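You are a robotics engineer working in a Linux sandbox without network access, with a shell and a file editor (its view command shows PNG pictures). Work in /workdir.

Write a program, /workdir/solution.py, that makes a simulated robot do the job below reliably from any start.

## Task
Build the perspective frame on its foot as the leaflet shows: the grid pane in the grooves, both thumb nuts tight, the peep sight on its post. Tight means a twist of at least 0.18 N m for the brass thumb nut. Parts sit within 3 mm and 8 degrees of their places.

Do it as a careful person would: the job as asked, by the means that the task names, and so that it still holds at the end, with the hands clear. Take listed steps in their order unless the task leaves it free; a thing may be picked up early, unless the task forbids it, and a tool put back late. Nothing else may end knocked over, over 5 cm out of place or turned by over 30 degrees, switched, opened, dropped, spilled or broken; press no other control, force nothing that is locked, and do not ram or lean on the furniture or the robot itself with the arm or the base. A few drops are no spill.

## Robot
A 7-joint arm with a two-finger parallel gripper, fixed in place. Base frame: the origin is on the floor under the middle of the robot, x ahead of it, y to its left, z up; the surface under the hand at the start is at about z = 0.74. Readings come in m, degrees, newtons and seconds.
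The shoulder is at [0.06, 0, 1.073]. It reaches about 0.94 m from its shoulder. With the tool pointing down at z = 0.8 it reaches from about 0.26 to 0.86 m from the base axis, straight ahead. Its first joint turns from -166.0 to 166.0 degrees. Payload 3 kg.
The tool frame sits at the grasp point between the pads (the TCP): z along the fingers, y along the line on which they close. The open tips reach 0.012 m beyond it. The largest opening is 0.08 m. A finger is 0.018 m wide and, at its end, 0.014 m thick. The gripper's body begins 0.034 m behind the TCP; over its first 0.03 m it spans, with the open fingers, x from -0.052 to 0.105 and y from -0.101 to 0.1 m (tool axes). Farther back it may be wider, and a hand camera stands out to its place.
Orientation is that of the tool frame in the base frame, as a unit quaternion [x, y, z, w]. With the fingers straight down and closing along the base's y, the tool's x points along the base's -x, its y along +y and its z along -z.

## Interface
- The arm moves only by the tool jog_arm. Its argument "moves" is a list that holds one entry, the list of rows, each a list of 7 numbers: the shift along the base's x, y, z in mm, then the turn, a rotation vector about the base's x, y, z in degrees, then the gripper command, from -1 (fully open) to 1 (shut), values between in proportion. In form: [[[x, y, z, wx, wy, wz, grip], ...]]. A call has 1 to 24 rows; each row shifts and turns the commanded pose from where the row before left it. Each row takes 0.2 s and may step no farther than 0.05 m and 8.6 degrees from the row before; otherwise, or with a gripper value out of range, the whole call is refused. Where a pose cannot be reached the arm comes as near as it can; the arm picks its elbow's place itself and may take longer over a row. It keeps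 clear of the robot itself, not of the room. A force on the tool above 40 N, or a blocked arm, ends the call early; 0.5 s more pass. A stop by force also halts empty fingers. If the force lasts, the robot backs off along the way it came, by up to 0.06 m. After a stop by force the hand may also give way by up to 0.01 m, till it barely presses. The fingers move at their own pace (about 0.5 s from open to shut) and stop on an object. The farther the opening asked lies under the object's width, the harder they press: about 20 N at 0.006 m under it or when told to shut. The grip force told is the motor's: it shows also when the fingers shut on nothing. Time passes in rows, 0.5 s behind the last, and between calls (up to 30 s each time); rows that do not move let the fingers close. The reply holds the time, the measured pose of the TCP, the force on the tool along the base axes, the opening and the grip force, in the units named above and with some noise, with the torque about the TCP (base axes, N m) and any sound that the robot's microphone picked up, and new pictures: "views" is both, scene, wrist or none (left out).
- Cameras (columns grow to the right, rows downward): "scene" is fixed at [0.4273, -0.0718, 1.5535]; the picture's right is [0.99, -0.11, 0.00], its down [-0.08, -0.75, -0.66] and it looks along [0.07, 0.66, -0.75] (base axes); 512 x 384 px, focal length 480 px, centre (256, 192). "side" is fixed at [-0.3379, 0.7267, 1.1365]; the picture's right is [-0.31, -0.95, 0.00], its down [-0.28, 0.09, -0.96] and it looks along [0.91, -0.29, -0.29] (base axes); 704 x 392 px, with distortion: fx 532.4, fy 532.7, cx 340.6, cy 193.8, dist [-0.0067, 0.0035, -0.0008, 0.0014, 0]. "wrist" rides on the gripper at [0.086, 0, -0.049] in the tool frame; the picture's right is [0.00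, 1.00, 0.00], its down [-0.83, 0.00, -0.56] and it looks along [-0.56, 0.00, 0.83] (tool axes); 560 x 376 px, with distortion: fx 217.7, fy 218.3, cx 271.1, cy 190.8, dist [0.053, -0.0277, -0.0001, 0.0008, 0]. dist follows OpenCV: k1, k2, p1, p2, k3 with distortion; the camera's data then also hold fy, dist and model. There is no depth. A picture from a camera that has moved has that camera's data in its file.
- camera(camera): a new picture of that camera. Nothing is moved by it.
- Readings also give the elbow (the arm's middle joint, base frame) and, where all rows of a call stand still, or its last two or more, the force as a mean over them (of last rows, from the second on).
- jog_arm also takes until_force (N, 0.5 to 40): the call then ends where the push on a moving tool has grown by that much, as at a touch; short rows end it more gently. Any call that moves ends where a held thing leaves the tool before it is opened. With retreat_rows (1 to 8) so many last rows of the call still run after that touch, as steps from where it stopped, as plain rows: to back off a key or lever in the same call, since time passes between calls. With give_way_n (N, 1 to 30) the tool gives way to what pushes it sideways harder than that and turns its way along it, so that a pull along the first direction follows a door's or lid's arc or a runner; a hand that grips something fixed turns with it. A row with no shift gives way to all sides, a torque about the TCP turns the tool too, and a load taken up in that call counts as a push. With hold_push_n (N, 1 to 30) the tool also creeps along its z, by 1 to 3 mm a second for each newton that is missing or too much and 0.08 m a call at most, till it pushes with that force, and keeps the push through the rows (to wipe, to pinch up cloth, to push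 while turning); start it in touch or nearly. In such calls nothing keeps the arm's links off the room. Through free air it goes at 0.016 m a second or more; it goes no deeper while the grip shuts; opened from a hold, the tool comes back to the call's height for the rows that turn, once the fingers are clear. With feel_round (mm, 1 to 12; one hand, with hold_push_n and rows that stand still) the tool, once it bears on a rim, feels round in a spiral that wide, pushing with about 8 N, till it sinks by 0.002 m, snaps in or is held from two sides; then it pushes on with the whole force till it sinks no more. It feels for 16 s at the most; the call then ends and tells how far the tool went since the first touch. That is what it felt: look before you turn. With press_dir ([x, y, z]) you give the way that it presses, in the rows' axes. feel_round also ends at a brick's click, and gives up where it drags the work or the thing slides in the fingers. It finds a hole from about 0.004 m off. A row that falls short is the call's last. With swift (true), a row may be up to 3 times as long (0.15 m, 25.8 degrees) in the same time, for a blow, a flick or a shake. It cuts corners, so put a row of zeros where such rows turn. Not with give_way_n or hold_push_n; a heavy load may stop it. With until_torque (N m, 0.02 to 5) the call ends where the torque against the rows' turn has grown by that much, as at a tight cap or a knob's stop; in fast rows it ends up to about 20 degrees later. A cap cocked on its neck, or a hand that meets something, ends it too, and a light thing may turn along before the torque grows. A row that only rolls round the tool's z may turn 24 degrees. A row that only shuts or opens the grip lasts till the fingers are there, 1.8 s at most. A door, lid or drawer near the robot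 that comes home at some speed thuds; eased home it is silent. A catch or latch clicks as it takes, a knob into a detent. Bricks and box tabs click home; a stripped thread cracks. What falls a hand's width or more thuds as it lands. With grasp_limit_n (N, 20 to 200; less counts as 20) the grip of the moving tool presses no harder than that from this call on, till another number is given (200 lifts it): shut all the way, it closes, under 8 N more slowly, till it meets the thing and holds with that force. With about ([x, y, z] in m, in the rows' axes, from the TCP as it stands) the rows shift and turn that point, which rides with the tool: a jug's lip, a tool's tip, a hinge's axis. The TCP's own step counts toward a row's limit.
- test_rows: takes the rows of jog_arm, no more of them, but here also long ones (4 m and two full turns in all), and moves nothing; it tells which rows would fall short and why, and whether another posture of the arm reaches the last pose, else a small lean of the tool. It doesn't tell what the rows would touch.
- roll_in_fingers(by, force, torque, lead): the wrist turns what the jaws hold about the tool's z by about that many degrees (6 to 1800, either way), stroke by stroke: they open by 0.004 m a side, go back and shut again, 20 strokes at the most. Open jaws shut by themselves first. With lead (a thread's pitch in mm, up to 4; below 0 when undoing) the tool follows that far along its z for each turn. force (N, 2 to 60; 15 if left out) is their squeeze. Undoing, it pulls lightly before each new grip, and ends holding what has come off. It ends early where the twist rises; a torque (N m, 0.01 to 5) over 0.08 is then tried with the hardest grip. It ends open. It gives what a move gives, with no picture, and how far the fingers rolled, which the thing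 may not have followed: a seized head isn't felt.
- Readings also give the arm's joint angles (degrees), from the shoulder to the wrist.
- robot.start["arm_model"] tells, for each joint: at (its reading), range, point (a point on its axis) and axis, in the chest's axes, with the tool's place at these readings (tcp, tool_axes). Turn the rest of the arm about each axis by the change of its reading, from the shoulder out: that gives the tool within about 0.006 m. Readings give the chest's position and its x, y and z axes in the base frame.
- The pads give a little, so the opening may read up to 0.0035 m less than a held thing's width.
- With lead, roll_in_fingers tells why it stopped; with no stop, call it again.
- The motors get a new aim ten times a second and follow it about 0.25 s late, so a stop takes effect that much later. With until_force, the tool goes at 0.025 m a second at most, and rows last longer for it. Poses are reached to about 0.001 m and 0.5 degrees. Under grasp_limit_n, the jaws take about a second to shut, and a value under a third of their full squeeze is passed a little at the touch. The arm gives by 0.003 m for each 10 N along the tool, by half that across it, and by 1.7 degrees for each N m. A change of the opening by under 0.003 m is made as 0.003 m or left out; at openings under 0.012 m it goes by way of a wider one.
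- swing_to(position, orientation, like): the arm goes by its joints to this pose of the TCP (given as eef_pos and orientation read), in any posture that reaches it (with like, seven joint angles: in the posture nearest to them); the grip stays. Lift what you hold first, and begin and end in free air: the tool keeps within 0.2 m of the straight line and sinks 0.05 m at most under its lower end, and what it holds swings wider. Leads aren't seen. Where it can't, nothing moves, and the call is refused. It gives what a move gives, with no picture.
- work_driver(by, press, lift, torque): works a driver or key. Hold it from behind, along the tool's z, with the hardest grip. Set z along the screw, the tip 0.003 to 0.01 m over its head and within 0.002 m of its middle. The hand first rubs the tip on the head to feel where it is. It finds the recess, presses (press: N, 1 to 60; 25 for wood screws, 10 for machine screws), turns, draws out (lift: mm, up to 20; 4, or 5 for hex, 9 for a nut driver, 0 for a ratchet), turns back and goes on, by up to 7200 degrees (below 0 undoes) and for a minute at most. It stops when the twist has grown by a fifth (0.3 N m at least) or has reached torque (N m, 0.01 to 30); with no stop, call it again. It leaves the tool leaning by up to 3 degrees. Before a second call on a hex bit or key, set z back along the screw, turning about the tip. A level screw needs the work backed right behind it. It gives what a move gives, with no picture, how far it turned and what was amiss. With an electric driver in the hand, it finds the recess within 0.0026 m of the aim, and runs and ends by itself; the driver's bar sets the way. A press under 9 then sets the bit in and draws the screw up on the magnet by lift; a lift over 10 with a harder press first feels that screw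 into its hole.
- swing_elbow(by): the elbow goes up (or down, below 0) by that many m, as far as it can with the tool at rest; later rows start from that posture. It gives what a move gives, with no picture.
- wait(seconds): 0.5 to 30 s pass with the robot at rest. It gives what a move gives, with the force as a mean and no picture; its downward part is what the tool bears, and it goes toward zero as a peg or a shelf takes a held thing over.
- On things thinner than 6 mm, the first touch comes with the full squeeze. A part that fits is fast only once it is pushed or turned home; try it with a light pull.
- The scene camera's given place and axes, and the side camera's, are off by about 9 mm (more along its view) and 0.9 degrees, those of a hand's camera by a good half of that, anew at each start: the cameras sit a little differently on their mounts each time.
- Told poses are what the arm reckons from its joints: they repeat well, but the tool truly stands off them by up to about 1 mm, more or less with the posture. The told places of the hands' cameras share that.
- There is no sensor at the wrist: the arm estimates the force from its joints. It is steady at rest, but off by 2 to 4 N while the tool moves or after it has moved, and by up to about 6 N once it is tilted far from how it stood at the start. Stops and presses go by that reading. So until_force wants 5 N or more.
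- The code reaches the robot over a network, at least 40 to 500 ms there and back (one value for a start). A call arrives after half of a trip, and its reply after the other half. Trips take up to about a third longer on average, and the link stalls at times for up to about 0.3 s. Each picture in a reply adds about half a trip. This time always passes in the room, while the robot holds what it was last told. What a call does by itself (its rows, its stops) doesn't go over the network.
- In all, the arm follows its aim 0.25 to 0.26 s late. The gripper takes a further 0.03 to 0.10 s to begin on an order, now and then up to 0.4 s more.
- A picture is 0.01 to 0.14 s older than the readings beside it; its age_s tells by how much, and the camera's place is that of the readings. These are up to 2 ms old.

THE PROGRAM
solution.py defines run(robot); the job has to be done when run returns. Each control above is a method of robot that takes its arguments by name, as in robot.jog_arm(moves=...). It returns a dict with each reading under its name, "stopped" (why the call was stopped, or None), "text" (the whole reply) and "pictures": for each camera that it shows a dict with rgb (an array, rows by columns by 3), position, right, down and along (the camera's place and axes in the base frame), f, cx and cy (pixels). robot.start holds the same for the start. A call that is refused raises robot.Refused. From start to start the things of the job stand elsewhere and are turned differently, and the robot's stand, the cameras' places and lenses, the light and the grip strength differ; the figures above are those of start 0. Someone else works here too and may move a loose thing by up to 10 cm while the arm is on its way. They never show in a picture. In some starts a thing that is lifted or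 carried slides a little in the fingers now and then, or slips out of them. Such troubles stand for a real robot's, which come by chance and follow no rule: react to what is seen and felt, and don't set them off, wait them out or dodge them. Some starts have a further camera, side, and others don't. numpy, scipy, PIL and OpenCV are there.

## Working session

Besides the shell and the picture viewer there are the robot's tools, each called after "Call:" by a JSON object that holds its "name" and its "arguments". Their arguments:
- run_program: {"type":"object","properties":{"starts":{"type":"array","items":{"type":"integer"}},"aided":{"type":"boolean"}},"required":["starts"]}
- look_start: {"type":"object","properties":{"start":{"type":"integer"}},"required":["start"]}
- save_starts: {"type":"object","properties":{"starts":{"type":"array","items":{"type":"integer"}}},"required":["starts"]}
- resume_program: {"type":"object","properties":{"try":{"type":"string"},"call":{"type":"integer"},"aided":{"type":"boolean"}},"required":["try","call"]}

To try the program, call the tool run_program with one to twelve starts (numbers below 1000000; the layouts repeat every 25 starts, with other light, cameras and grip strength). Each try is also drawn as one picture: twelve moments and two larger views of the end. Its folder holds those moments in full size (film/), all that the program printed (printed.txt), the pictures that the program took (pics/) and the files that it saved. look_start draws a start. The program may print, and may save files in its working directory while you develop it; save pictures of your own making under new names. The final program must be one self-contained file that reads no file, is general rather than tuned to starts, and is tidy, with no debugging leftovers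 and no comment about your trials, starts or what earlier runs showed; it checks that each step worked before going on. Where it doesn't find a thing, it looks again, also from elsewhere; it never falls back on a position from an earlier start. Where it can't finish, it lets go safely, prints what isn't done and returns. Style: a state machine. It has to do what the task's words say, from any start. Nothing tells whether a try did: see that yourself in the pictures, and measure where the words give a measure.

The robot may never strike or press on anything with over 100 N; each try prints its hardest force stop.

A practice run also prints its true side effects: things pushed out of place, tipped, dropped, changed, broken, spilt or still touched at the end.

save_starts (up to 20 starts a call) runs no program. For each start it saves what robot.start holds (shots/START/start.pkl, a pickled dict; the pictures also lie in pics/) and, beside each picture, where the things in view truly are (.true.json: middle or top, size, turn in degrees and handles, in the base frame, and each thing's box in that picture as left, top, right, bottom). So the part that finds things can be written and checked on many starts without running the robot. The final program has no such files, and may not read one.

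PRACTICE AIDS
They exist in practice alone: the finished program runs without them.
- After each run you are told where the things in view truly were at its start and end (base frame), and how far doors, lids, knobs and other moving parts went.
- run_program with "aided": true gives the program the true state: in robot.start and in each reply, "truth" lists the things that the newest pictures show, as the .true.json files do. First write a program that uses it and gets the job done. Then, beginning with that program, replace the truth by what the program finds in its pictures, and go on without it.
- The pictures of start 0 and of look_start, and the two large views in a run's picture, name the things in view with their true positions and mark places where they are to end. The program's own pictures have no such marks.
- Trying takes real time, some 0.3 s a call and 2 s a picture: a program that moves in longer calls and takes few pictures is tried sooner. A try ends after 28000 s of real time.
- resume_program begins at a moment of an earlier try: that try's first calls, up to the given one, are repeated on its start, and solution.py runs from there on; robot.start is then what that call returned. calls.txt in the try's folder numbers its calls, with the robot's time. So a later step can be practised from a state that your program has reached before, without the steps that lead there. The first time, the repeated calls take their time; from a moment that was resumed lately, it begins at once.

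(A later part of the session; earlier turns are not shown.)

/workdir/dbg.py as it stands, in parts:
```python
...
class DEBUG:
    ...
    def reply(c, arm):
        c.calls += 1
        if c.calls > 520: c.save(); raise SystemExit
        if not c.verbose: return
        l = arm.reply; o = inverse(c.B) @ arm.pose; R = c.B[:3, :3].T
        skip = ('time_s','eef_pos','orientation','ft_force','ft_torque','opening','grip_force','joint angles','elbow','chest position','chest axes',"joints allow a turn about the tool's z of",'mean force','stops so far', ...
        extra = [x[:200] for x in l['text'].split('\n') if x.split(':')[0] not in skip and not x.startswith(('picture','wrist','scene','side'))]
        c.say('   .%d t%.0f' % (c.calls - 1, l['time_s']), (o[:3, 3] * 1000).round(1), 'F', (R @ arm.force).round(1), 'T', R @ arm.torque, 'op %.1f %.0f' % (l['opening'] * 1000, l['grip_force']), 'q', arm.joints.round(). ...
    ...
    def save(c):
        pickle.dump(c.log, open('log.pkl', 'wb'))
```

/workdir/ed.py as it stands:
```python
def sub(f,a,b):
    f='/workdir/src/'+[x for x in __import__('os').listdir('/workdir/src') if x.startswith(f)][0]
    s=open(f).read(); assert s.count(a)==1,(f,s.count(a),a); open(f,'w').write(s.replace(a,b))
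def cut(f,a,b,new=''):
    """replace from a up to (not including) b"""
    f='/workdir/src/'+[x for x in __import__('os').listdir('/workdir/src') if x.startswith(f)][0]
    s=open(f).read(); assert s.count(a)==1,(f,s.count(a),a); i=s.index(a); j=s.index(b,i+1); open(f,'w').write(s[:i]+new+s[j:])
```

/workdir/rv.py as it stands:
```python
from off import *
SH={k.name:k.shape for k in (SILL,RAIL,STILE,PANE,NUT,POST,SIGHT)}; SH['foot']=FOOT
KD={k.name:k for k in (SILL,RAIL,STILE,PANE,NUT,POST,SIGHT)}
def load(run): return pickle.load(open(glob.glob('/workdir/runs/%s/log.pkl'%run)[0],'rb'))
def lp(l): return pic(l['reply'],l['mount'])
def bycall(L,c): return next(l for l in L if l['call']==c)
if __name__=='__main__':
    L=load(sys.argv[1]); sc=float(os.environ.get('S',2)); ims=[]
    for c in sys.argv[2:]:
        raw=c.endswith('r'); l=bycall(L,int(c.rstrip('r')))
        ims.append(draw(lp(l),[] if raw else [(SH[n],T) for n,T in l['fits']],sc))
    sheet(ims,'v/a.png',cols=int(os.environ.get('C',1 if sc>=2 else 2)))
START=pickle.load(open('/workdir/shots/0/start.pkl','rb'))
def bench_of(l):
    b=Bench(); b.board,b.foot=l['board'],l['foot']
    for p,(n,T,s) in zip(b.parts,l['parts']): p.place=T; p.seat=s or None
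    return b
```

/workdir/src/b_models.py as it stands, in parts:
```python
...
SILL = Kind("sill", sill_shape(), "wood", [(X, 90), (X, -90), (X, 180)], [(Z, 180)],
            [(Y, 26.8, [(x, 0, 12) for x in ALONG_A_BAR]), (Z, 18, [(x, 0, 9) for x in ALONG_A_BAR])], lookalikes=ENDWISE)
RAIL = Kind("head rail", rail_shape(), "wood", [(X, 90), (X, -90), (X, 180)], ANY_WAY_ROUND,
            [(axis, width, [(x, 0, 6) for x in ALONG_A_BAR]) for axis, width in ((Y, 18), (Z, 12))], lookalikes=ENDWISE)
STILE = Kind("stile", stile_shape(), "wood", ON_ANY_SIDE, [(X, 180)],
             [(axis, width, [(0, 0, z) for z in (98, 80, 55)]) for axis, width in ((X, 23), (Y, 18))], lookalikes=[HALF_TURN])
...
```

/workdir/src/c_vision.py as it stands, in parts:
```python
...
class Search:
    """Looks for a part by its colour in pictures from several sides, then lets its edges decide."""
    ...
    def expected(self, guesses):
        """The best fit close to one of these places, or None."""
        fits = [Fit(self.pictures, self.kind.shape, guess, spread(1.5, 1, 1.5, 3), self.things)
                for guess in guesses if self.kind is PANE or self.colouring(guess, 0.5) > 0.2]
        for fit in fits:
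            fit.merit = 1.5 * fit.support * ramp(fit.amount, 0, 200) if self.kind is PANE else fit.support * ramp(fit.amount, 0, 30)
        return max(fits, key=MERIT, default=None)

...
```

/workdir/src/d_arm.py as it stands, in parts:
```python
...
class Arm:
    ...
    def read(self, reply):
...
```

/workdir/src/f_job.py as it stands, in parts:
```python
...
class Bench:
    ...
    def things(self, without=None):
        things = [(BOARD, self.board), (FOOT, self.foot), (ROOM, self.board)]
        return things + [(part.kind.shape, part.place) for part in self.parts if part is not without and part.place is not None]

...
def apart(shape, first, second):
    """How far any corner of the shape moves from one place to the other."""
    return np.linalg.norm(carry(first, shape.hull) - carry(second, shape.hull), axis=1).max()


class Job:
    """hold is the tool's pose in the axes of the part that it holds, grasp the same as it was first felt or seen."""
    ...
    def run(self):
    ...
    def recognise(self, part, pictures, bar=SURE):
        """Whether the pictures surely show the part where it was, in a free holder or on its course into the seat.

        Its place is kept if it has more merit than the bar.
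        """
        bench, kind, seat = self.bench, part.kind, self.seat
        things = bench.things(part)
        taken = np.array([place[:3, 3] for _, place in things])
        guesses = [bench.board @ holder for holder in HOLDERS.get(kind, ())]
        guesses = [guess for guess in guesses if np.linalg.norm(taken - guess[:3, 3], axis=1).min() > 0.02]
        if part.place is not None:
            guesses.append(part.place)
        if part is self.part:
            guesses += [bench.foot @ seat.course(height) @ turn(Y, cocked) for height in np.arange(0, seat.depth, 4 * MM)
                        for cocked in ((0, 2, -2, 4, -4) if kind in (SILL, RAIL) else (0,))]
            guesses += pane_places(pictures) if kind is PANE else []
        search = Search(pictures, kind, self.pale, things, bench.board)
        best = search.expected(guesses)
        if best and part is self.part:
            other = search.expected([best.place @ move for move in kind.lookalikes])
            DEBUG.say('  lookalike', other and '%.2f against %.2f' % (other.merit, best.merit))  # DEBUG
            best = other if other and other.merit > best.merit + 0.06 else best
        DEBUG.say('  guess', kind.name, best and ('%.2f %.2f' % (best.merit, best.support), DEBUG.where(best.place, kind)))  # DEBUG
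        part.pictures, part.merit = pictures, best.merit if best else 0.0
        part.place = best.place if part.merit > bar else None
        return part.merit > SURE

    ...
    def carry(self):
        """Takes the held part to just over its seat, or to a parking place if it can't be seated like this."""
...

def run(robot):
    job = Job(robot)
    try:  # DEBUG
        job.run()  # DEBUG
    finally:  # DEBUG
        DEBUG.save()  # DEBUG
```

```bash
cd /workdir; cat > t41.py <<'EOF'
from rv import *
from multiprocessing import Pool
import re
def work(d):
    out=[]
    try: L=pickle.load(open(d+'/log.pkl','rb')); S=pickle.load(open(d+'/snaps.pkl','rb'))
    except Exception: return out
    keys=sorted(S, key=lambda k:k[0])
    for (c,st) in keys:
        if st!='find': continue
        s=S[c,st]
        if s['part'] is None: continue
        nxt=min([k[0] for k in keys if k[0]>c] or [9999])
        ls=[l for l in L if c<l['call']<=nxt]
        if len(ls)<2: continue
        b=bench_of(ls[0]); part=b.parts[s['part']]
        if part.kind not in (SILL,RAIL,STILE) or part.place is None: continue
        pics=[lp(l) for l in ls]
        se=Search(pics,part.kind,ls[0]['pale'],b.things(part),b.board)
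        best=se.expected([part.place])
        if not best: continue
        other=se.expected([best.place@m for m in part.kind.lookalikes])
        tr=[t for l in ls for t in l['reply'].get('truth',[]) if part.kind.name in t['name']]
        def err(f):
            p=carry(f.place,part.kind.shape.middle)
            if not tr: return -1
            t=min(tr,key=lambda t:np.linalg.norm(np.array(t['centre'])-p)); 
            return np.linalg.norm(np.array(t['centre'])-p)*1000
        out.append('%s c%d %s up%.1f best %.2f (err %.1f) other %.2f (err %.1f) moved %.1f %s'%(d[-12:],c,part.kind.name,abs(best.place[2,2]),best.merit,err(best),other.merit if other else 0,err(other) if other else 0,apart(part.kind.shape,best.place,other.place)*1000 if other else 0,'SWITCH' if other and other.merit>best.merit+0.06 else ''))
    return out
if __name__=='__main__':
    with Pool(os.cpu_count()) as p:
        for o in p.imap(work,sorted(glob.glob('runs/03[3-7]_start*'))):
            for x in o: print(x)
EOF
nproc; time timeout 400 python t41.py
```

```text
2
033_start302 c49 sill up1.0 best 0.74 (err 0.9) other 0.62 (err 3.6) moved 3.0 
033_start303 c97 stile up1.0 best 0.89 (err 0.5) other 0.79 (err 0.6) moved 29.3 
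033_start304 c63 sill up1.0 best 0.74 (err 0.2) other 0.62 (err 2.6) moved 2.7 
033_start304 c130 stile up0.1 best 0.67 (err 0.7) other 0.54 (err 0.7) moved 29.2 
033_start304 c158 stile up1.0 best 0.77 (err 0.4) other 0.62 (err 0.5) moved 29.3 
033_start304 c195 stile up1.0 best 0.83 (err 0.6) other 0.68 (err 0.6) moved 29.3 
033_start305 c135 head rail up1.0 best 0.14 (err 5.4) other 0.15 (err 8.1) moved 4.7 
033_start307 c58 stile up1.0 best 0.75 (err 0.5) other 0.69 (err 0.5) moved 29.3 
033_start308 c49 sill up1.0 best 0.68 (err 0.9) other 0.60 (err 3.3) moved 3.1 
033_start308 c112 stile up1.0 best 0.52 (err 16.8) other 0.46 (err 16.3) moved 29.4 
033_start308 c142 stile up1.0 best 0.61 (err 16.7) other 0.51 (err 16.8) moved 29.3 
033_start309 c57 stile up1.0 best 0.81 (err 0.3) other 0.72 (err 0.2) moved 29.4 
033_start314 c62 stile up1.0 best 0.24 (err 5.5) other 0.27 (err 6.9) moved 30.2 
034_start329 c57 stile up1.0 best 0.90 (err 0.9) other 0.82 (err 0.9) moved 29.3 
034_start336 c142 head rail up1.0 best 0.89 (err 1.0) other 0.76 (err 2.0) moved 1.4 
034_start336 c176 head rail up1.0 best 0.87 (err 0.8) other 0.76 (err 2.0) moved 1.8 
034_start338 c141 head rail up1.0 best 0.81 (err 0.2) other 0.66 (err 3.1) moved 2.9 
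034_start340 c94 stile up1.0 best 0.85 (err 0.5) other 0.79 (err 0.5) moved 29.3 
034_start343 c57 stile up1.0 best 0.87 (err 0.5) other 0.75 (err 0.5) moved 29.2 
035_start405 c39 sill up1.0 best 0.74 (err 0.9) other 0.61 (err 3.7) moved 3.0 
035_start405 c80 sill up1.0 best 0.74 (err 0.8) other 0.62 (err 2.2) moved 2.1 
035_start405 c104 sill up1.0 best 0.76 (err 1.0) other 0.62 (err 3.1) moved 3.7 
035_start405 c169 stile up1.0 best 0.77 (err 0.5) other 0.71 (err 0.6) moved 29.3 
035_start410 c39 sill up1.0 best 0.69 (err 0.8) other 0.58 (err 4.3) moved 4.2 
035_start410 c73 sill up1.0 best 0.67 (err 2.2) other 0.65 (err 2.8) moved 4.1 
035_start410 c98 sill up1.0 best 0.74 (err 0.7) other 0.60 (err 6.9) moved 6.7 
035_start412 c50 sill up1.0 best 0.76 (err 1.1) other 0.63 (err 2.2) moved 2.9 
035_start412 c73 sill up1.0 best 0.68 (err 0.9) other 0.59 (err 1.3) moved 0.5 
035_start412 c132 stile up0.0 best 0.75 (err 1.0) other 0.60 (err 1.0) moved 29.2 
035_start412 c171 stile up0.0 best 0.82 (err 0.7) other 0.78 (err 0.6) moved 29.3 
035_start412 c193 stile up0.0 best 0.80 (err 0.5) other 0.77 (err 0.5) moved 29.3 
035_start412 c217 stile up0.0 best 0.78 (err 0.5) other 0.76 (err 0.4) moved 29.3 
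035_start412 c242 stile up1.0 best 0.89 (err 0.5) other 0.73 (err 0.5) moved 29.3 
037_start457 c23 sill up1.0 best 0.07 (err 54.0) other 0.07 (err 46.2) moved 8.2 
037_start457 c50 sill up1.0 best 0.76 (err 0.7) other 0.61 (err 4.3) moved 4.0 
037_start457 c99 stile up1.0 best 0.77 (err 0.8) other 0.72 (err 0.9) moved 29.3 
037_start457 c137 stile up0.0 best 0.74 (err 0.7) other 0.79 (err 0.8) moved 29.3 
037_start457 c188 stile up1.0 best 0.67 (err 0.6) other 0.84 (err 0.6) moved 29.2 SWITCH
037_start457 c237 stile up1.0 best 0.54 (err 0.4) other 0.87 (err 0.6) moved 30.5 SWITCH
037_start459 c58 stile up1.0 best 0.72 (err 0.6) other 0.66 (err 0.5) moved 29.3 
037_start465 c84 stile up0.1 best 0.69 (err 1.0) other 0.70 (err 0.9) moved 29.3 
037_start466 c41 sill up1.0 best 0.38 (err 1.7) other 0.39 (err 7.4) moved 7.8 
037_start468 c57 stile up1.0 best 0.70 (err 1.8) other 0.65 (err 1.8) moved 29.4 
037_start469 c39 sill up1.0 best 0.60 (err 7.1) other 0.78 (err 1.0) moved 6.2 SWITCH
037_start469 c100 sill up1.0 best 0.65 (err 7.6) other 0.78 (err 0.9) moved 6.7 SWITCH
037_start469 c136 sill up1.0 best 0.74 (err 0.9) other 0.61 (err 2.2) moved 3.0 
real	0m10.246s
user	0m12.063s
sys	0m2.840s
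```

```bash
cd /workdir; sed -i 's/other.merit > best.merit + 0.06/other.merit > best.merit + 0.04/' src/f_job.py; cat src/a_geometry.py src/d_arm.py
```

```text
import contextlib
import functools
import itertools
import math
import operator

import cv2
import numpy as np
from scipy import ndimage
from scipy.spatial import cKDTree
from scipy.spatial.transform import Rotation

MM = 1e-3
X, Y, Z = np.eye(3)


# --------------------------------------------------------------------------------------
# Poses (4 x 4 matrices, metres) and solids
# --------------------------------------------------------------------------------------
def pose(position=(0, 0, 0), rotation=None):
    matrix = np.eye(4)
    matrix[:3, 3] = position
    if rotation is not None:
        matrix[:3, :3] = rotation
    return matrix


def shift(x=0.0, y=0.0, z=0.0):
    return pose((x, y, z))


def turn(axis, degrees):
    vector = np.asarray(axis, float) * math.radians(degrees)
    return pose(rotation=cv2.Rodrigues(vector)[0])


def inverse(matrix):
    return np.linalg.inv(matrix)


def carry(matrix, points):
    """Points moved by a pose, or by each of a stack of poses."""
    if matrix.ndim > 2:
        return points @ np.swapaxes(matrix[..., :3, :3], -1, -2) + matrix[..., None, :3, 3]
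    return points @ matrix[:3, :3].T + matrix[:3, 3]


def stack(positions, rotation_vectors):
    poses = np.tile(np.eye(4), (len(positions), 1, 1))
    poses[:, :3, :3] = Rotation.from_rotvec(rotation_vectors).as_matrix()
    poses[:, :3, 3] = positions
    return poses


def rotation_vector(rotation):
    return Rotation.from_matrix(rotation[:3, :3]).as_rotvec()


def slant(tools):
    """How far the fingers point away from straight down, in degrees."""
    return np.degrees(np.arccos(np.clip(-tools[..., 2, 2], -1, 1)))


def nudge(matrix, step):
    """The pose shifted by step[:3] and turned by step[3:], both in its own axes."""
    return matrix @ pose(step[:3], cv2.Rodrigues(np.array(step[3:], float))[0])


def offset(first, second):
    """The step that nudges the first pose onto the second."""
    between = inverse(first) @ second
    return np.r_[between[:3, 3], rotation_vector(between)]


def unit(vector):
    return vector / np.maximum(np.linalg.norm(vector, axis=-1, keepdims=True), 1e-12)


def angle_between(first, second):
    return math.degrees(math.acos(np.clip(unit(first) @ unit(second), -1, 1)))


def ramp(value, low, high):
    return np.clip((value - low) / (high - low), 0, 1)


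def rectangle(x0, x1, y0, y1):
    return np.array([[x0, y0], [x1, y0], [x1, y1], [x0, y1]], float)


def centred(width, depth, x=0.0, y=0.0):
    return rectangle(x - width / 2, x + width / 2, y - depth / 2, y + depth / 2)


def ring(diameter, x=0.0, y=0.0, sides=20):
    angles = np.arange(sides) * 2 * np.pi / sides
    return np.c_[x + diameter / 2 * np.cos(angles), y + diameter / 2 * np.sin(angles)]


ALONG_X = pose(rotation=np.c_[Y, Z, X])
ALONG_Y = pose(rotation=np.c_[X, Z, -Y])


class Shape:
    """A rigid thing as convex solids plus the lines that show on it. Sizes are given in mm.

    gloom is the brightness under which edges on it count for less, as they might be mere grain.
    """

    def __init__(self, spacing=2.0, gloom=20):
        self.spacing, self.gloom = spacing, gloom
        self.solids = []
        self.corners = []
        self.lines = []

    def solid(self, outline, low, high, frame=np.eye(4)):
        sides = np.roll(outline, -1, 0) - outline
        outward = unit(np.c_[sides[:, 1], -sides[:, 0], np.zeros(len(sides))])
        normals = np.vstack([outward, Z, -Z]) @ frame[:3, :3].T
        reach = np.r_[np.sum(outward[:, :2] * outline, 1), high, -low] * MM
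        self.solids.append((normals, reach + normals @ frame[:3, 3]))
        corners = np.vstack([np.c_[outline, np.full(len(outline), z)] for z in (low, high)])
        self.corners.append(carry(frame, corners * MM))
        return self

    def line(self, start, end, first, second, frame=np.eye(4), kind=0):
        """A line between two faces. Kind 0 is a crease, 1 shows only in outline, 2 is a dark stroke, 3 a hole's rim."""
        start, end = np.array(start, float), np.array(end, float)
        count = max(1, round(np.linalg.norm(end - start) / self.spacing))
        points = start + (np.arange(count)[:, None] + 0.5) / count * (end - start)
        axes = np.array([unit(end - start), first, second]) @ frame[:3, :3].T
        self.lines.append(np.c_[carry(frame, points * MM), np.tile(np.r_[axes.ravel(), kind], (count, 1))])
        return self

    def mark(self, outline, level, facing=1, frame=np.eye(4), kind=0):
        for start, end in zip(outline, np.roll(outline, -1, 0)):
            self.line((*start, level), (*end, level), facing * Z, facing * Z, frame, kind)
        return self

    def bore(self, diameter, x, y, low, high, frame=np.eye(4)):
        outline = ring(diameter, x, y, 12)
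        return self.mark(outline, high, 1, frame, 3).mark(outline, low, -1, frame, 3)

    def prism(self, outline, low, high, frame=np.eye(4), pieces=None, ends=(True, True)):
        for piece in [outline] if pieces is None else pieces:
            self.solid(piece, low, high, frame)
        following = np.roll(outline, -1, 0)
        sides = following - outline
        outward = unit(np.c_[sides[:, 1], -sides[:, 0], np.zeros(len(sides))])
        for k, (start, end) in enumerate(zip(outline, following)):
            for level, cap, shown in ((low, -Z, ends[0]), (high, Z, ends[1])):
                if shown:
                    self.line((*start, level), (*end, level), outward[k], cap, frame)
            rounded = outward[k] @ outward[k - 1] > 0.8
            self.line((*start, low), (*start, high), outward[k], outward[k - 1], frame, int(rounded))
        return self

    def finish(self):
        table = np.vstack(self.lines) if self.lines else np.zeros((0, 13))
        self.points, self.tangents, self.first, self.second = (table[:, k:k + 3] for k in (0, 3, 6, 9))
        self.kinds = table[:, 12].astype(int)
        self.hull = np.vstack(self.corners) if self.corners else self.points
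        self.middle = (self.hull.min(0) + self.hull.max(0)) / 2
        self.radius = np.linalg.norm(self.hull - self.middle, axis=1).max()
        return self

    def blocks(self, eye, points, margin=0.25 * MM):
        """Which of the points this shape hides from the eye (both in the shape's own axes)."""
        hidden = np.zeros(len(points), bool)
        rays = points - eye
        along = np.clip(rays @ (self.middle - eye) / np.sum(rays * rays, 1), 0, 1)
        near = np.flatnonzero(np.linalg.norm(eye + along[:, None] * rays - self.middle, axis=1) < self.radius + abs(margin))
        if not len(near):
            return hidden
        for normals, reach in self.solids:
            slope = rays[near] @ normals.T
            slope[np.abs(slope) < 1e-12] = 1e-12
            meet = (reach - margin - normals @ eye) / slope
            enter = np.where(slope < 0, meet, 0).max(1)
            leave = np.where(slope > 0, meet, 1).min(1)
            hidden[near] |= enter < leave
        return hidden

    def holds(self, points, margin=0.0):
        """Which of the points (in the shape's own axes) lie inside it, or within the margin of it."""
        inside = np.zeros(points.shape[:-1], bool)
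        for normals, reach in self.solids:
            inside |= (points @ normals.T - reach).max(-1) < margin
        return inside

    def skin(self, spacing, depth=0.0):
        """Points spread over the surface, moved inward by depth."""
        found = []
        for (normals, reach), corners in zip(self.solids, self.corners):
            low, high = corners.min(0) + depth, corners.max(0) - depth
            steps = [np.linspace(a, b, max(2, math.ceil((b - a) / spacing) + 1)) for a, b in zip(low, high)]
            grid = np.stack(np.meshgrid(*steps), -1).reshape(-1, 3)
            beyond = grid @ normals.T - reach + depth
            outmost = beyond.max(1)
            near = np.abs(outmost) < spacing / 2
            grid = grid[near] - normals[beyond[near].argmax(1)] * outmost[near, None]
            found.append(grid[(grid @ normals.T - reach + depth).max(1) < 0.3 * MM])
        return np.vstack(found)


class Relief:
    """The height of things over the table, on a millimetre grid in the board's axes."""

    SIZE = np.array([1200, 900])

    def __init__(self, board, things):
        self.back = inverse(board)
        self.heights = np.zeros(self.SIZE, np.float32)
        self.layers = {0: self.heights}
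        for shape, place in things:
            for solid, corners in zip(shape.solids, shape.corners):
                self.add(*solid, corners, self.back @ place)

    def cells(self, points):
        return np.clip(np.rint(points[..., :2] / MM + self.SIZE / 2).astype(int), 0, self.SIZE - 1)

    def add(self, normals, reach, corners, place):
        cells = self.cells(carry(place, corners))
        low, high = cells.min(0), cells.max(0) + 1
        normals = normals @ place[:3, :3].T
        xs, ys = ((np.arange(low[k], high[k]) - self.SIZE[k] / 2) * MM for k in (0, 1))
        top, bottom = np.full((len(xs), len(ys)), np.inf), -np.inf
        for (x, y, z), limit in zip(normals, reach + normals @ place[:3, 3]):
            level = (limit - x * xs[:, None] - y * ys) / math.copysign(max(abs(z), 1e-6), z)
            top, bottom = (np.minimum(top, level), bottom) if math.copysign(1, z) > 0 else (top, np.maximum(bottom, level))
        patch = self.heights[low[0]:high[0], low[1]:high[1]]
        patch[:] = np.where(top > bottom, np.maximum(patch, top), patch)

    def gaps(self, points, berth=0):
        """How high points lie over whatever stands within berth (mm) of them."""
        if berth not in self.layers:
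            form = cv2.MORPH_ELLIPSE if berth < 12 else cv2.MORPH_RECT
            self.layers[berth] = cv2.dilate(self.heights, cv2.getStructuringElement(form, (2 * berth + 1,) * 2))
        points = carry(self.back, points)
        cells = self.cells(points)
        return points[..., 2] - self.layers[berth][cells[..., 0], cells[..., 1]]

    def settle(self, places, points):
        """The poses raised or lowered until the points (in their axes) just touch what is under them."""
        places = places.copy()
        places[..., 2, 3] -= self.gaps(carry(places, points)).min(-1)
        return places


# --------------------------------------------------------------------------------------
# The arm: its joints, and the moves that it is asked to make
# --------------------------------------------------------------------------------------
UPPER_ARM = np.array([0.0825, 0.0, 0.316])
FOREARM = np.array([-0.0825, 0.0, 0.384])
WRIST_OFFSET = 0.088
HAND_LENGTH = 0.207
FULL_STRETCH = 0.7175
FULL_OPENING = 0.08


def about(axis, angles):
    """A stack of rotation matrices, one for each angle (radians)."""
    return Rotation.from_rotvec(np.asarray(angles)[:, None] * axis).as_matrix()


def roll_bend_roll(rotations):
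    return np.c_[np.arctan2(rotations[:, 1, 2], rotations[:, 0, 2]),
                 np.arccos(np.clip(rotations[:, 2, 2], -1, 1)),
                 np.arctan2(rotations[:, 2, 1], -rotations[:, 2, 0])]


class Linkage:
    """Forward and inverse kinematics for stacks of poses. Joint angles are in degrees."""

    def __init__(self, start):
        model = start["arm_model"]
        self.shoulder = np.array(start["chest position"]) + model["point"][0]
        self.low, self.high = np.array(model["range"]).T

    def forward(self, joints):
        """The tool poses, elbows and wrists at these joint angles."""
        q = np.radians(np.atleast_2d(joints)).T
        upper = about(Z, q[0]) @ about(Y, q[1]) @ about(Z, q[2])
        lower = upper @ about(Y, q[3])
        hand = lower @ about(Z, q[4]) @ about(Y, q[5])
        elbow = self.shoulder + upper @ UPPER_ARM
        wrist = elbow + lower @ FOREARM
        tools = np.tile(np.eye(4), (len(wrist), 1, 1))
        tools[:, :3, :3] = hand @ about(Z, q[6])
        tools[:, :3, 3] = wrist + hand @ [-WRIST_OFFSET, 0, HAND_LENGTH]
        return tools, elbow, wrist

    def solve(self, tools, swivel=0.0):
        """Joint angles with the elbow swung out by swivel, and how far the wrist is from the shoulder."""
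        fingers = tools[:, :3, 2]
        hub = tools[:, :3, 3] - HAND_LENGTH * fingers - self.shoulder
        first, second = np.linalg.norm(UPPER_ARM), np.linalg.norm(FOREARM)
        kinks = math.atan2(UPPER_ARM[0], UPPER_ARM[2]), math.atan2(-FOREARM[0], FOREARM[2])
        along = hub
        for _ in range(6):
            outward = unit(along - np.sum(along * fingers, 1)[:, None] * fingers)
            wrist = hub - WRIST_OFFSET * outward
            stretch = np.linalg.norm(wrist, axis=1)
            bend = np.arccos(np.clip((stretch ** 2 - first ** 2 - second ** 2) / (2 * first * second), -1, 1))
            lift = np.arccos(wrist[:, 2] / stretch) - kinks[0]
            lift -= np.arctan2(second * np.sin(bend), first + second * np.cos(bend))
            heading = np.arctan2(wrist[:, 1], wrist[:, 0])
            upper = about(unit(wrist), np.radians(swivel + 0 * bend)) @ about(Z, heading) @ about(Y, lift)
            lower = upper @ about(Y, bend + sum(kinks))
            along = lower[:, :, 2]
        base = roll_bend_roll(upper)
        backward = (np.cos(base[:, 0] - heading) < 0) & (swivel == 0)
        base[backward] = base[backward] * [1, -1, 1] - np.pi * np.sign(base[backward]) * [1, 0, 1]
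        joints = np.degrees(np.c_[base, bend + sum(kinks), roll_bend_roll(lower.transpose(0, 2, 1) @ tools[:, :3, :3])])
        middle = (self.low[6] + self.high[6]) / 2
        joints[:, 6] = (joints[:, 6] - middle + 180) % 360 + middle - 180
        settled = np.abs(np.sum(along * np.cross(outward, fingers), 1)) < 0.02
        return joints, np.where(settled, stretch, np.inf)

    def strain(self, joints, stretch):
        """How awkward these postures are: 0 is at ease, infinity is out of reach."""
        room = np.minimum(joints - self.low, self.high - joints).min(1)
        strain = np.maximum(0, (stretch - 0.695) / 0.011) ** 2 + np.maximum(0, (18 - room) / 10) ** 2
        strain += np.maximum(0, (35 - joints[:, 5]) / 15) ** 2 + np.maximum(0, (np.abs(joints[:, 4]) - 100) / 40) ** 2
        return np.where((stretch < FULL_STRETCH) & (room > 3) & (joints[:, 5] > 14), strain, np.inf)

    def posture(self, tools):
        """The easiest posture for each tool pose, and its strain."""
        tools = np.reshape(tools, (-1, 4, 4))
        joints, stretch = self.solve(tools)
        strain = self.strain(joints, stretch)
        cramped = np.flatnonzero((strain > 1) & ((stretch < 0.705) | np.isinf(stretch)))
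        for swivel in (30, -30, 55, -55) if len(cramped) else ():
            other, reach = self.solve(tools[cramped], swivel)
            cost = self.strain(other, reach) + abs(swivel) / 25
            better = cost < strain[cramped]
            joints[cramped[better]], strain[cramped[better]] = other[better], cost[better]
        return joints, strain


class Arm:
    """Moves the tool. pose is where it stands, aim where it was last told to stand."""

    ROW_SHIFT = 0.045
    ROW_TURN = 8.3
    ROWS = 24

    def __init__(self, robot):
        self.robot = robot
        self.linkage = Linkage(robot.start)
        self.squeeze = -1.0
        self.read(robot.start)

    def read(self, reply):
        self.reply = reply
        self.aim = self.pose = pose(reply["eef_pos"], Rotation.from_quat(reply["orientation"]).as_matrix())
        self.joints = np.array(reply["joint angles"], float)
        self.force = np.array(reply["ft_force"], float)
        self.torque = np.array(reply["ft_torque"], float)
        self.opening = reply["opening"]
        self.stopped = reply["stopped"] or ""
        DEBUG.reply(self)  # DEBUG
        return not self.stopped

    def follow(self, way, **options):
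        """Runs through these poses, as a rule one to a row. True if nothing stopped it."""
        way = [aim for start, end in zip([self.aim, *way], way) for aim in between(start, end, self.ROW_SHIFT)]
        for first in range(0, len(way), self.ROWS):
            rows, aims = [], [self.aim]
            for goal in way[first:first + self.ROWS]:
                last = aims[-1]
                row = np.r_[(goal - last)[:3, 3] / MM, np.degrees(rotation_vector(goal @ inverse(last)))].round(1)
                rows.append([*row.tolist(), self.squeeze])
                aims.append(pose(last[:3, 3] + row[:3] * MM, cv2.Rodrigues(np.radians(row[3:]))[0] @ last[:3, :3]))
            arrived = self.read(self.robot.jog_arm(moves=[rows], **options))
            if "on the row's line" in self.stopped:
                passed = [aim for start, end in zip(aims, aims[1:]) for aim in between(start, end, 0.2 * MM)]
                self.aim = min(passed, key=lambda aim: np.linalg.norm((aim - self.pose)[:3, 3]))
            elif arrived:
                self.aim = pose((self.pose if "hold_push_n" in options else aims[-1])[:3, 3], aims[-1][:3, :3])
            if not arrived:
                return False
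        return True

    def move(self, goal, pace=ROW_SHIFT, **options):
        return self.follow(between(self.aim, goal, pace), **options)

    def rest(self, rows=1, **options):
        return self.follow([self.aim] * rows, **options)

    def grip(self, opening):
        self.squeeze = float(np.clip(1 - 2 * opening / FULL_OPENING, -1, 1))
        self.rest()

    def swing(self, goal, before, after):
        """Swings from one posture to the other; an arm that cannot do that takes the tool the same way in rows."""
        if np.abs(self.joints - before).max() < 45:
            with contextlib.suppress(self.robot.Refused):
                arrived = self.read(self.robot.swing_to(position=goal[:3, 3].tolist(), like=after.tolist(),
                                                        orientation=Rotation.from_matrix(goal[:3, :3]).as_quat().tolist()))
                self.aim = goal if arrived else self.pose
                return arrived
        DEBUG.say('  ROWS instead', self.joints.round(), before.round(), after.round())  # DEBUG
        steps = math.ceil(np.abs(after - before).max() / 3) + 2
        return self.follow([*self.linkage.forward(np.linspace(before, after, steps))[0][1:-1], goal])


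def between(start, goal, pace):
    """Poses on the straight way to the goal, no further apart than pace or than a row may turn."""
    way, twist = (goal - start)[:3, 3], rotation_vector(goal @ inverse(start))
    count = max(1, math.ceil(max(np.linalg.norm(way) / pace, math.degrees(np.linalg.norm(twist)) / Arm.ROW_TURN) - 1e-6))
    parts = np.arange(1, count + 1)[:, None] / count
    return stack(start[:3, 3] + parts * way, parts * twist) @ pose(rotation=start[:3, :3])
```

```bash
cd /workdir; sed -n 1,100p src/b_models.py; sed -n 207,240p src/b_models.py; sed -n 1,60p src/c_vision.py; sed -n 230,268p src/c_vision.py
```

```text
# --------------------------------------------------------------------------------------
# The kit. Board axes: x along its length, y away from the robot, z up from the table (mm)
# --------------------------------------------------------------------------------------
TABLE_HEIGHT = 0.74
BOARD_SIZE = (680, 310)
BOARD_TOP = 12
FOOT_SIZE = (240, 190)
FOOT_TOP = 36
ROD_X, ROD_Y, ROD_TOP = 90, 60, 178
ROD_TIP = 9.5 * MM
MORTISE_Y, MORTISE_DEPTH = -68, 14
SILL_FLOOR = 12
STILE_HEIGHT = 110
STILE_BORE = -2.5
RAIL_HEIGHT = 12
POST_SHOULDER = 60.5
PANE_SIZE = (163, 3.6, 109)
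GRID_SQUARES, GRID_PITCH = np.array([6, 4]), 24
HALF_TURN = turn(Z, 180)


def spot(x, y, z, heading=0.0):
    return shift(x * MM, y * MM, z * MM) @ turn(Z, heading)


def board_shape():
    shape = Shape(10).prism(centred(*BOARD_SIZE), 0, BOARD_TOP)
    shape.solid(centred(176, 22, 240, 90), BOARD_TOP, 30).solid(centred(34, 26, 200, 0), BOARD_TOP, 28.5)
    for x, y in itertools.product((1, -1), repeat=2):
        shape.solid(centred(30, 8, x * 113, y * 99.5), BOARD_TOP, 21)
        shape.solid(centred(8, 30, x * 124.5, y * 88), BOARD_TOP, 21)
    for x in (183, 247):
        shape.solid(ring(6, x, -86, 8), BOARD_TOP, 17)
    for y in (-50, 50):
        shape.solid(ring(6, -305, y, 8), BOARD_TOP, 48)
    return shape.finish()


def foot_shape():
    shape = Shape(4).prism(centred(*FOOT_SIZE), 16, FOOT_TOP, ends=(False, True))
    shape.mark(centred(18.8, 10.8, 0, MORTISE_Y), FOOT_TOP).mark(rectangle(-110, -20, -83, -67), FOOT_TOP)
    for side in (1, -1):
        shape.prism(ring(6, side * ROD_X, ROD_Y, 16), FOOT_TOP, ROD_TOP, ends=(False, False))
    return shape.finish()


def room_shape():
    """The leaflet, leaning back behind the board, and the wall behind it."""
    leaflet = np.array([[174, 0], [330, 0], [330, 272], [318, 272]], float)
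    return Shape().solid(leaflet, -215, 215, ALONG_X).solid(rectangle(-700, 700, 330, 500), 0, 900).finish()


def sill_shape():
    section = np.array([[-13.4, 0], [13.4, 0], [13.4, 18], [11, 18], [9.4, SILL_FLOOR],
                        [-9.4, SILL_FLOOR], [-11, 18], [-13.4, 18]])
    pieces = [rectangle(-13.4, 13.4, 0, SILL_FLOOR), section[1:5], section[[5, 6, 7, 0]]]
    shape = Shape(2.5).prism(section, -108, 108, ALONG_X, pieces)
    for side in (1, -1):
        shape.bore(7, side * ROD_X, 0, 0, SILL_FLOOR)
    return shape.finish()


def rail_shape():
    shape = Shape(2.5).prism(centred(216, 18), 0, RAIL_HEIGHT)
    for side in (1, -1):
        shape.bore(7, side * ROD_X, 0, 0, RAIL_HEIGHT)
    return shape.finish()


def stile_shape():
    section = np.array([[-11.5, -9], [11.5, -9], [11.5, -2.5], [5.5, -2.5], [5.5, 2.5], [11.5, 2.5],
                        [11.5, 9], [-11.5, 9]])
    pieces = [rectangle(-11.5, 5.5, -9, 9), rectangle(0, 11.5, -9, -2.5), rectangle(0, 11.5, 2.5, 9)]
    return Shape().prism(section, 0, STILE_HEIGHT, pieces=pieces).bore(7, STILE_BORE, 0, 0, STILE_HEIGHT).finish()


def pane_shape():
    shape = Shape(3).prism(centred(*PANE_SIZE[:2]), 0, PANE_SIZE[2])
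    for face in (1, -1):
        for x in range(-72, 73, 24):
            shape.line((x, face, 6.5), (x, face, 102.5), face * Y, face * Y, kind=2)
        for z in np.arange(6.5, 103, 24):
            shape.line((-72, face, z), (72, face, z), face * Y, face * Y, kind=2)
    return shape.finish()


def nut_shape():
    shape = Shape(1.5).prism(ring(28, sides=14), 4, 14).prism(ring(14, sides=14), 0, 4, ends=(True, False))
    return shape.bore(6.6, 0, 0, 0, 14).finish()


def post_shape():
    return Shape().prism(centred(18, 10), 0, POST_SHOULDER).prism(centred(11, 6), POST_SHOULDER, 70.5).finish()


def sight_shape():
    shape = Shape(1.5, 6).prism(centred(20, 14), 0, 16).prism(ring(30, 0, 29, 28), -2.5, 2.5, ALONG_Y)
    return shape.bore(7, 0, 29, -2.5, 2.5, ALONG_Y).finish()

def palm_shape():
    body = np.array([[-32, -126], [32, -126], [32, -90], [21, -34], [-21, -34], [-32, -90]], float)
    shape = Shape().solid(body, -103, 103, ALONG_Y).solid(rectangle(-52, -20, -18, 18), -86, -44)
    shape.solid(centred(27, 27), -23, 4, CAMERA_MOUNT)
    shape.solid(np.array([[20, -100], [26, -110], [90, -68], [84, -58]], float), -6, 6, ALONG_Y)
    shape.solid(ring(96, sides=12), -265, -105).solid(rectangle(-38, 38, -92, 0), -160, -105)
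    return shape.finish()


@functools.lru_cache(maxsize=None)
def finger_shape(opening, spare=0.0):
    """Both fingers at this opening (m), made thicker all round by spare (mm)."""
    shape = Shape()
    inner = opening / 2 / MM - spare
    for side in (np.eye(4), HALF_TURN):
        shape.solid(rectangle(-9 - spare, 9 + spare, inner, inner + 14 + 2 * spare), -9, 12 + spare, side)
        shank = np.array([[inner + 7, -40], [inner + 27 + 2 * spare, -40], [inner + 27 + 2 * spare, -28],
                          [inner + 16 + 2 * spare, -7], [inner + 3, -7]])
        shape.solid(shank, -10.5 - spare, 10.5 + spare, side @ ALONG_X)
    return shape.finish()


PALM = palm_shape()


# --------------------------------------------------------------------------------------
# Seeing: a known shape is laid over a picture and moved until its lines meet the edges there
# --------------------------------------------------------------------------------------
class Picture:
    """A picture with its camera. A wrist picture also knows the tool pose and the fingers in it."""

    LENS_RADIUS = 1.12

    def __init__(self, data, arm=None, mount=None):
        self.rgb = data["rgb"]
        self.height, self.width = self.rgb.shape[:2]
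        self.focal = np.array([data["f"], data.get("fy", data["f"])])
        self.centre = np.array([data["cx"], data["cy"]])
        self.bend = np.array(data.get("dist", np.zeros(5)), float)
        self.tone = cv2.GaussianBlur((255 * (self.rgb / 255.0) ** 1.5).astype(np.float32), (0, 0), 0.6)
        axes = Rotation.from_matrix(np.c_[data["right"], data["down"], data["along"]]).as_matrix()
        self.camera = pose(data["position"], axes)
        self.screens = []
        if arm is not None:
            self.tool = pose(arm.pose[:3, 3], axes @ CAMERA_MOUNT[:3, :3].T)
            self.camera = self.tool @ mount
            self.screens = [(finger_shape(arm.opening, 1.5), self.tool)]

    def project(self, points):
        """The pixels of points in the base frame, and which of them the picture covers."""
        local = (points - self.camera[:3, 3]) @ self.camera[:3, :3]
        depth = np.maximum(local[..., 2], 1e-3)
        x, y = local[..., 0] / depth, local[..., 1] / depth
        square = np.minimum(x * x + y * y, 2.5)
        k1, k2, p1, p2, k3 = self.bend
        scale = 1 + square * (k1 + square * (k2 + square * k3))
        pixels = np.stack([x * scale + 2 * p1 * x * y + p2 * (square + 2 * x * x),
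                           y * scale + 2 * p2 * x * y + p1 * (square + 2 * y * y)], -1) * self.focal + self.centre
        covered = (depth > 0.02) & (square < self.LENS_RADIUS ** 2) & (pixels[..., 0] > 3) & (pixels[..., 1] > 3)
        return pixels, covered & (pixels[..., 0] < self.width - 4) & (pixels[..., 1] < self.height - 4)

    def sample(self, image, points):
        """The values of an image at points in the base frame; zero where it does not cover them."""
        pixels, covered = self.project(points)
        pixels = (pixels * covered[..., None] + 0.5).astype(int)
        values = image[pixels[..., 1], pixels[..., 0]]
        values[~covered] = 0
        return values

    def shades(self):
        """For each pixel: how red, how yellow and how bright it is, as logarithms."""
        red, green, blue = np.log(cv2.GaussianBlur(self.rgb.astype(np.float32), (0, 0), 0.8) + 6).transpose(2, 0, 1)
        return np.dstack([red - green, green - blue, green])

    def cover(self, solids):
        """1 for the pixels that these solids, given by their corners, fill."""
        filled = np.zeros((self.height, self.width), np.uint8)
        for corners in solids:
            pixels, covered = self.project(corners)
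            if covered.any():
                cv2.fillConvexPoly(filled, cv2.convexHull(pixels.clip(-2000, 2000).round().astype(np.int32)), 1)
        return cv2.dilate(filled, np.ones((3, 3), np.uint8))

            areas.append(moments["m00"])
    middles, square, best = np.array(middles), centred(0.85, 0.85), (np.zeros((0, 2)),) * 2
    for quad, area in (pair for pair in zip(outlines, areas) if len(pair[0]) == 4):
        alike = middles[np.abs(np.log(np.divide(areas, area))) < 1]
        mapping = np.vstack([np.linalg.lstsq(np.c_[quad, np.ones(4)], square, rcond=None)[0].T, Z])
        for reach in (1, 2, 3, 5):
            cells = cv2.perspectiveTransform(alike[None], mapping)[0]
            near = (np.abs(cells - cells.round()).max(1) < 0.2) & (np.abs(cells.round()).max(1) <= reach)
            cells = cells[near].round()
            mapping = cv2.findHomography(np.vstack([alike[near], quad]), np.vstack([cells, square]))[0]
        if len(np.unique(cells, axis=0)) == len(cells) > len(best[0]) and np.all(np.sort(np.ptp(cells, axis=0)) < GRID_SQUARES[::-1]):
            best = cells, alike[near]
    return best


def pane_places(pictures):
    """The places of the pane that would account for the largest patches of grid squares in the pictures."""
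    patches = [(*max((grid_squares(picture, faintest) for faintest in (0.11, 0.16, 0.23, 0.32)), key=lambda patch: len(patch[0])), picture)
               for picture in pictures]
    for found, sights, picture in sorted(patches, key=lambda patch: -len(patch[0]))[:3]:
        for cells in (found - found.min(0), (found - found.min(0))[:, ::-1]) if len(found) > 6 else ():
            for corner in itertools.product(*map(range, (GRID_SQUARES - cells.max(0)).astype(int))):
                spots = np.c_[cells + corner - (GRID_SQUARES - 1) / 2, np.zeros(len(cells))] * GRID_PITCH * MM
                for vector, position in zip(*cv2.solvePnPGeneric(spots, sights, np.eye(3), None, flags=cv2.SOLVEPNP_IPPE)[1:3]):
                    if np.isfinite([vector, position]).all():
                        yield picture.camera @ pose(position[:, 0], cv2.Rodrigues(vector)[0]) @ turn(X, 90) @ pose(-PANE.shape.middle)


def calibrate(pictures, board):
    """Fits the camera's seat on the hand, the board and the foot to pictures from several sides.

    The hand's true pose is allowed to stand a little off the told one in each picture.
    """
    places = [board, board]
    mount, slips = CAMERA_MOUNT, np.zeros((len(pictures), 6))
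    for reach in (14, 14, 10, 10, 7, 7, 5, 4, 3, 2, 2, 1.5, 1.5):
        fine = reach <= 3
        doubts = np.r_[[5 * MM] * 3, [0.01] * 3, np.tile(spread(20, 1 if fine else 0.2, 0.02, 3), 2),
                       np.tile(spread(0.3, 0.3, 0.05, 0.05) * (1 if fine else 0.05), len(pictures))]
```

```bash
cd /workdir; python - <<'EOF'
from ed import *
sub('f_', '''def run(robot):
    job = Job(robot)
    try:  # DEBUG
        job.run()  # DEBUG
    finally:  # DEBUG
        DEBUG.save()  # DEBUG''', '''def run(robot):
    import atexit; atexit.register(DEBUG.save)  # DEBUG
    Job(robot).run()
    DEBUG.save()  # DEBUG''')
sub('d_', '''        self.force = np.array(reply["ft_force"], float)
        self.torque = np.array(reply["ft_torque"], float)
''', '''        self.force = np.array(reply["ft_force"], float)  # DEBUG
        self.torque = np.array(reply["ft_torque"], float)  # DEBUG
''')
EOF
grep -n "\.force\|\.torque" src/*.py | cut -c1-120
cat > final.sh <<'EOF'
#!/bin/bash
cd /workdir
cat src/[a-z]_*.py | grep -v '# DEBUG$' > ${1:-solution.py}
python - "${1:-solution.py}" <<'PY'
import sys,ast,re,collections
s=open(sys.argv[1]).read(); assert 'DEBUG' not in s
t=ast.parse(s); exec(compile(s,'f','exec'),{})
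words=collections.Counter(re.findall(r'[A-Za-z_]\w*',s))
print('once:',[w for w in words if words[w]==1 and any((isinstance(n,ast.Name) and n.id==w and isinstance(n.ctx,ast.Store)) or (isinstance(n,ast.Attribute) and n.attr==w and isinstance(n.ctx,ast.Store)) or (isinstance(n,(ast.FunctionDef,ast.ClassDef)) and n.name==w) or (isinstance(n,ast.arg) and n.arg==w) for n in ast.walk(t))])
for f in ast.walk(t):
    if isinstance(f,ast.FunctionDef):
        st={n.id for n in ast.walk(f) if isinstance(n,ast.Name) and isinstance(n.ctx,ast.Store)}|{a.arg for a in f.args.args}
        ld={n.id for n in ast.walk(f) if isinstance(n,ast.Name) and isinstance(n.ctx,ast.Load)}
        if st-ld-{'_','self'}: print('unused in',f.name,st-ld-{'_','self'})
L=s.split('\n'); print(len(L),'lines; longest',max(map(len,L)),'; over 130:',sum(len(x)>130 for x in L), '; over 120:',sum(len(x)>120 for x in L))
PY
EOF
chmod +x final.sh; ./final.sh /tmp/final.py; head -20 /tmp/final.py; awk 'length>130{print NR": "length}' /tmp/final.py | tr '\n' ' '
```

```text
src/d_arm.py:111:        self.force = np.array(reply["ft_force"], float)  # DEBUG
src/d_arm.py:112:        self.torque = np.array(reply["ft_torque"], float)  # DEBUG
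once: []
unused in pick {'effort'}
2197 lines; longest 148 ; over 130: 16 ; over 120: 52
import contextlib
import functools
import itertools
import math
import operator

import cv2
import numpy as np
from scipy import ndimage
from scipy.spatial import cKDTree
from scipy.spatial.transform import Rotation

MM = 1e-3
X, Y, Z = np.eye(3)


# --------------------------------------------------------------------------------------
# Poses (4 x 4 matrices, metres) and solids
# --------------------------------------------------------------------------------------
def pose(position=(0, 0, 0), rotation=None):
716: 134 723: 139 731: 134 898: 132 1287: 138 1358: 134 1709: 135 1784: 137 1805: 138 1811: 132 1831: 148 1833: 141 1891: 139 1999: 132 2006: 133 2163: 133 
```

```bash
cd /workdir; awk 'length>130{print NR": "$0}' /tmp/final.py; cat runs/034_start336/printed.txt; ls runs/034_start336; grep -h "^== " runs/034_start3*/debug.txt | awk '{print $2}' | sort | uniq -c; for d in runs/034_start*; do tail -3 $d/debug.txt | grep -o " t[0-9]* " | tail -1; done | tr '\n' ' '
```

```text
716:         if len(np.unique(cells, axis=0)) == len(cells) > len(best[0]) and np.all(np.sort(np.ptp(cells, axis=0)) < GRID_SQUARES[::-1]):
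723:     patches = [(*max((grid_squares(picture, faintest) for faintest in (0.11, 0.16, 0.23, 0.32)), key=lambda patch: len(patch[0])), picture)
731:                         yield picture.camera @ pose(position[:, 0], cv2.Rodrigues(vector)[0]) @ turn(X, 90) @ pose(-PANE.shape.middle)
898:             fit.merit = 1.5 * fit.support * ramp(fit.amount, 0, 200) if self.kind is PANE else fit.support * ramp(fit.amount, 0, 30)
1287:         costs[self.relief.gaps(carry(tools, np.vstack([PALM_POINTS[::2], finger_points(FULL_OPENING)[::9]])), 16).min(1) < HOVER] = np.inf
1358:         order = (index for index in np.argsort(efforts)[:np.isfinite(efforts).sum()] if further[useful[index % len(useful)]] < np.inf)
1709:         way = [self.aim(height, 1.7 * MM * math.sin(row * np.pi / 2) * turn(Z, 23 * row)[:2, 0]) for row, height in enumerate(heights)]
1784:         fit = Search(pictures, part.kind, self.pale, self.bench.things(part), self.bench.board).best() if part.kind is not PANE else None
1805:             return Fit([picture], kind.shape, tool @ slip @ inverse(self.grasp), self.doubt + SLIDE, things, (6, 4, 3, 2, 1.5, 1.5), tool)
1811:                 other = max((fitted(shift(x * MM, 0, z * MM) @ turn(Y, pitch)) for x, z in ((0, 0), (4, 0), (-4, 0), (0, 4), (0, 8))
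1831:         slid = max((Fit([picture], PANE.shape, tool @ shift(z=z * MM) @ turn(Y, pitch) @ inverse(self.hold), HOLD_DOUBT + SLIDE, things, frame=tool)
1833:         return slid.amount > 25 and slid.support > steady.support + 0.1 and apart(PANE.shape, slid.place, tool @ inverse(self.hold)) > 6 * MM
1891:                                              key=lambda part: np.inf if part.place is None else np.linalg.norm(part.place[:3, 3] - target))
1999:         close = Fit([picture], kind.close_up, fit.place, spread(0.7, 0.3, 0.02 if flat else 0.5, 1), things, (5, 4, 3, 2, 1.5, 1.5))
2006:             self.hold = self.grasp = min((twin @ self.grasp for twin in PANE.twins), key=lambda hold: np.abs(hold - PANE_HOLD).sum())
2163:         if self.hold is not None and self.lean is not None and -ENTRY < self.height() < seat.depth and self.astray().max() < 15 * MM:
The frame is built.
calls.txt
debug.txt
film
film.png
log.pkl
pics
printed.txt
snaps.pkl
solution.py
    124 carry
    146 choose
    123 examine
     19 find
     98 insert
    107 inspect
     11 park
    126 pick
     74 press
     11 recover
      1 regrip
      7 review
     13 slot
     12 survey
     26 tighten
 t860   t1251   t1288   t832   t1383   t968   t935   t859   t829   t952   t1202   t801  
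```

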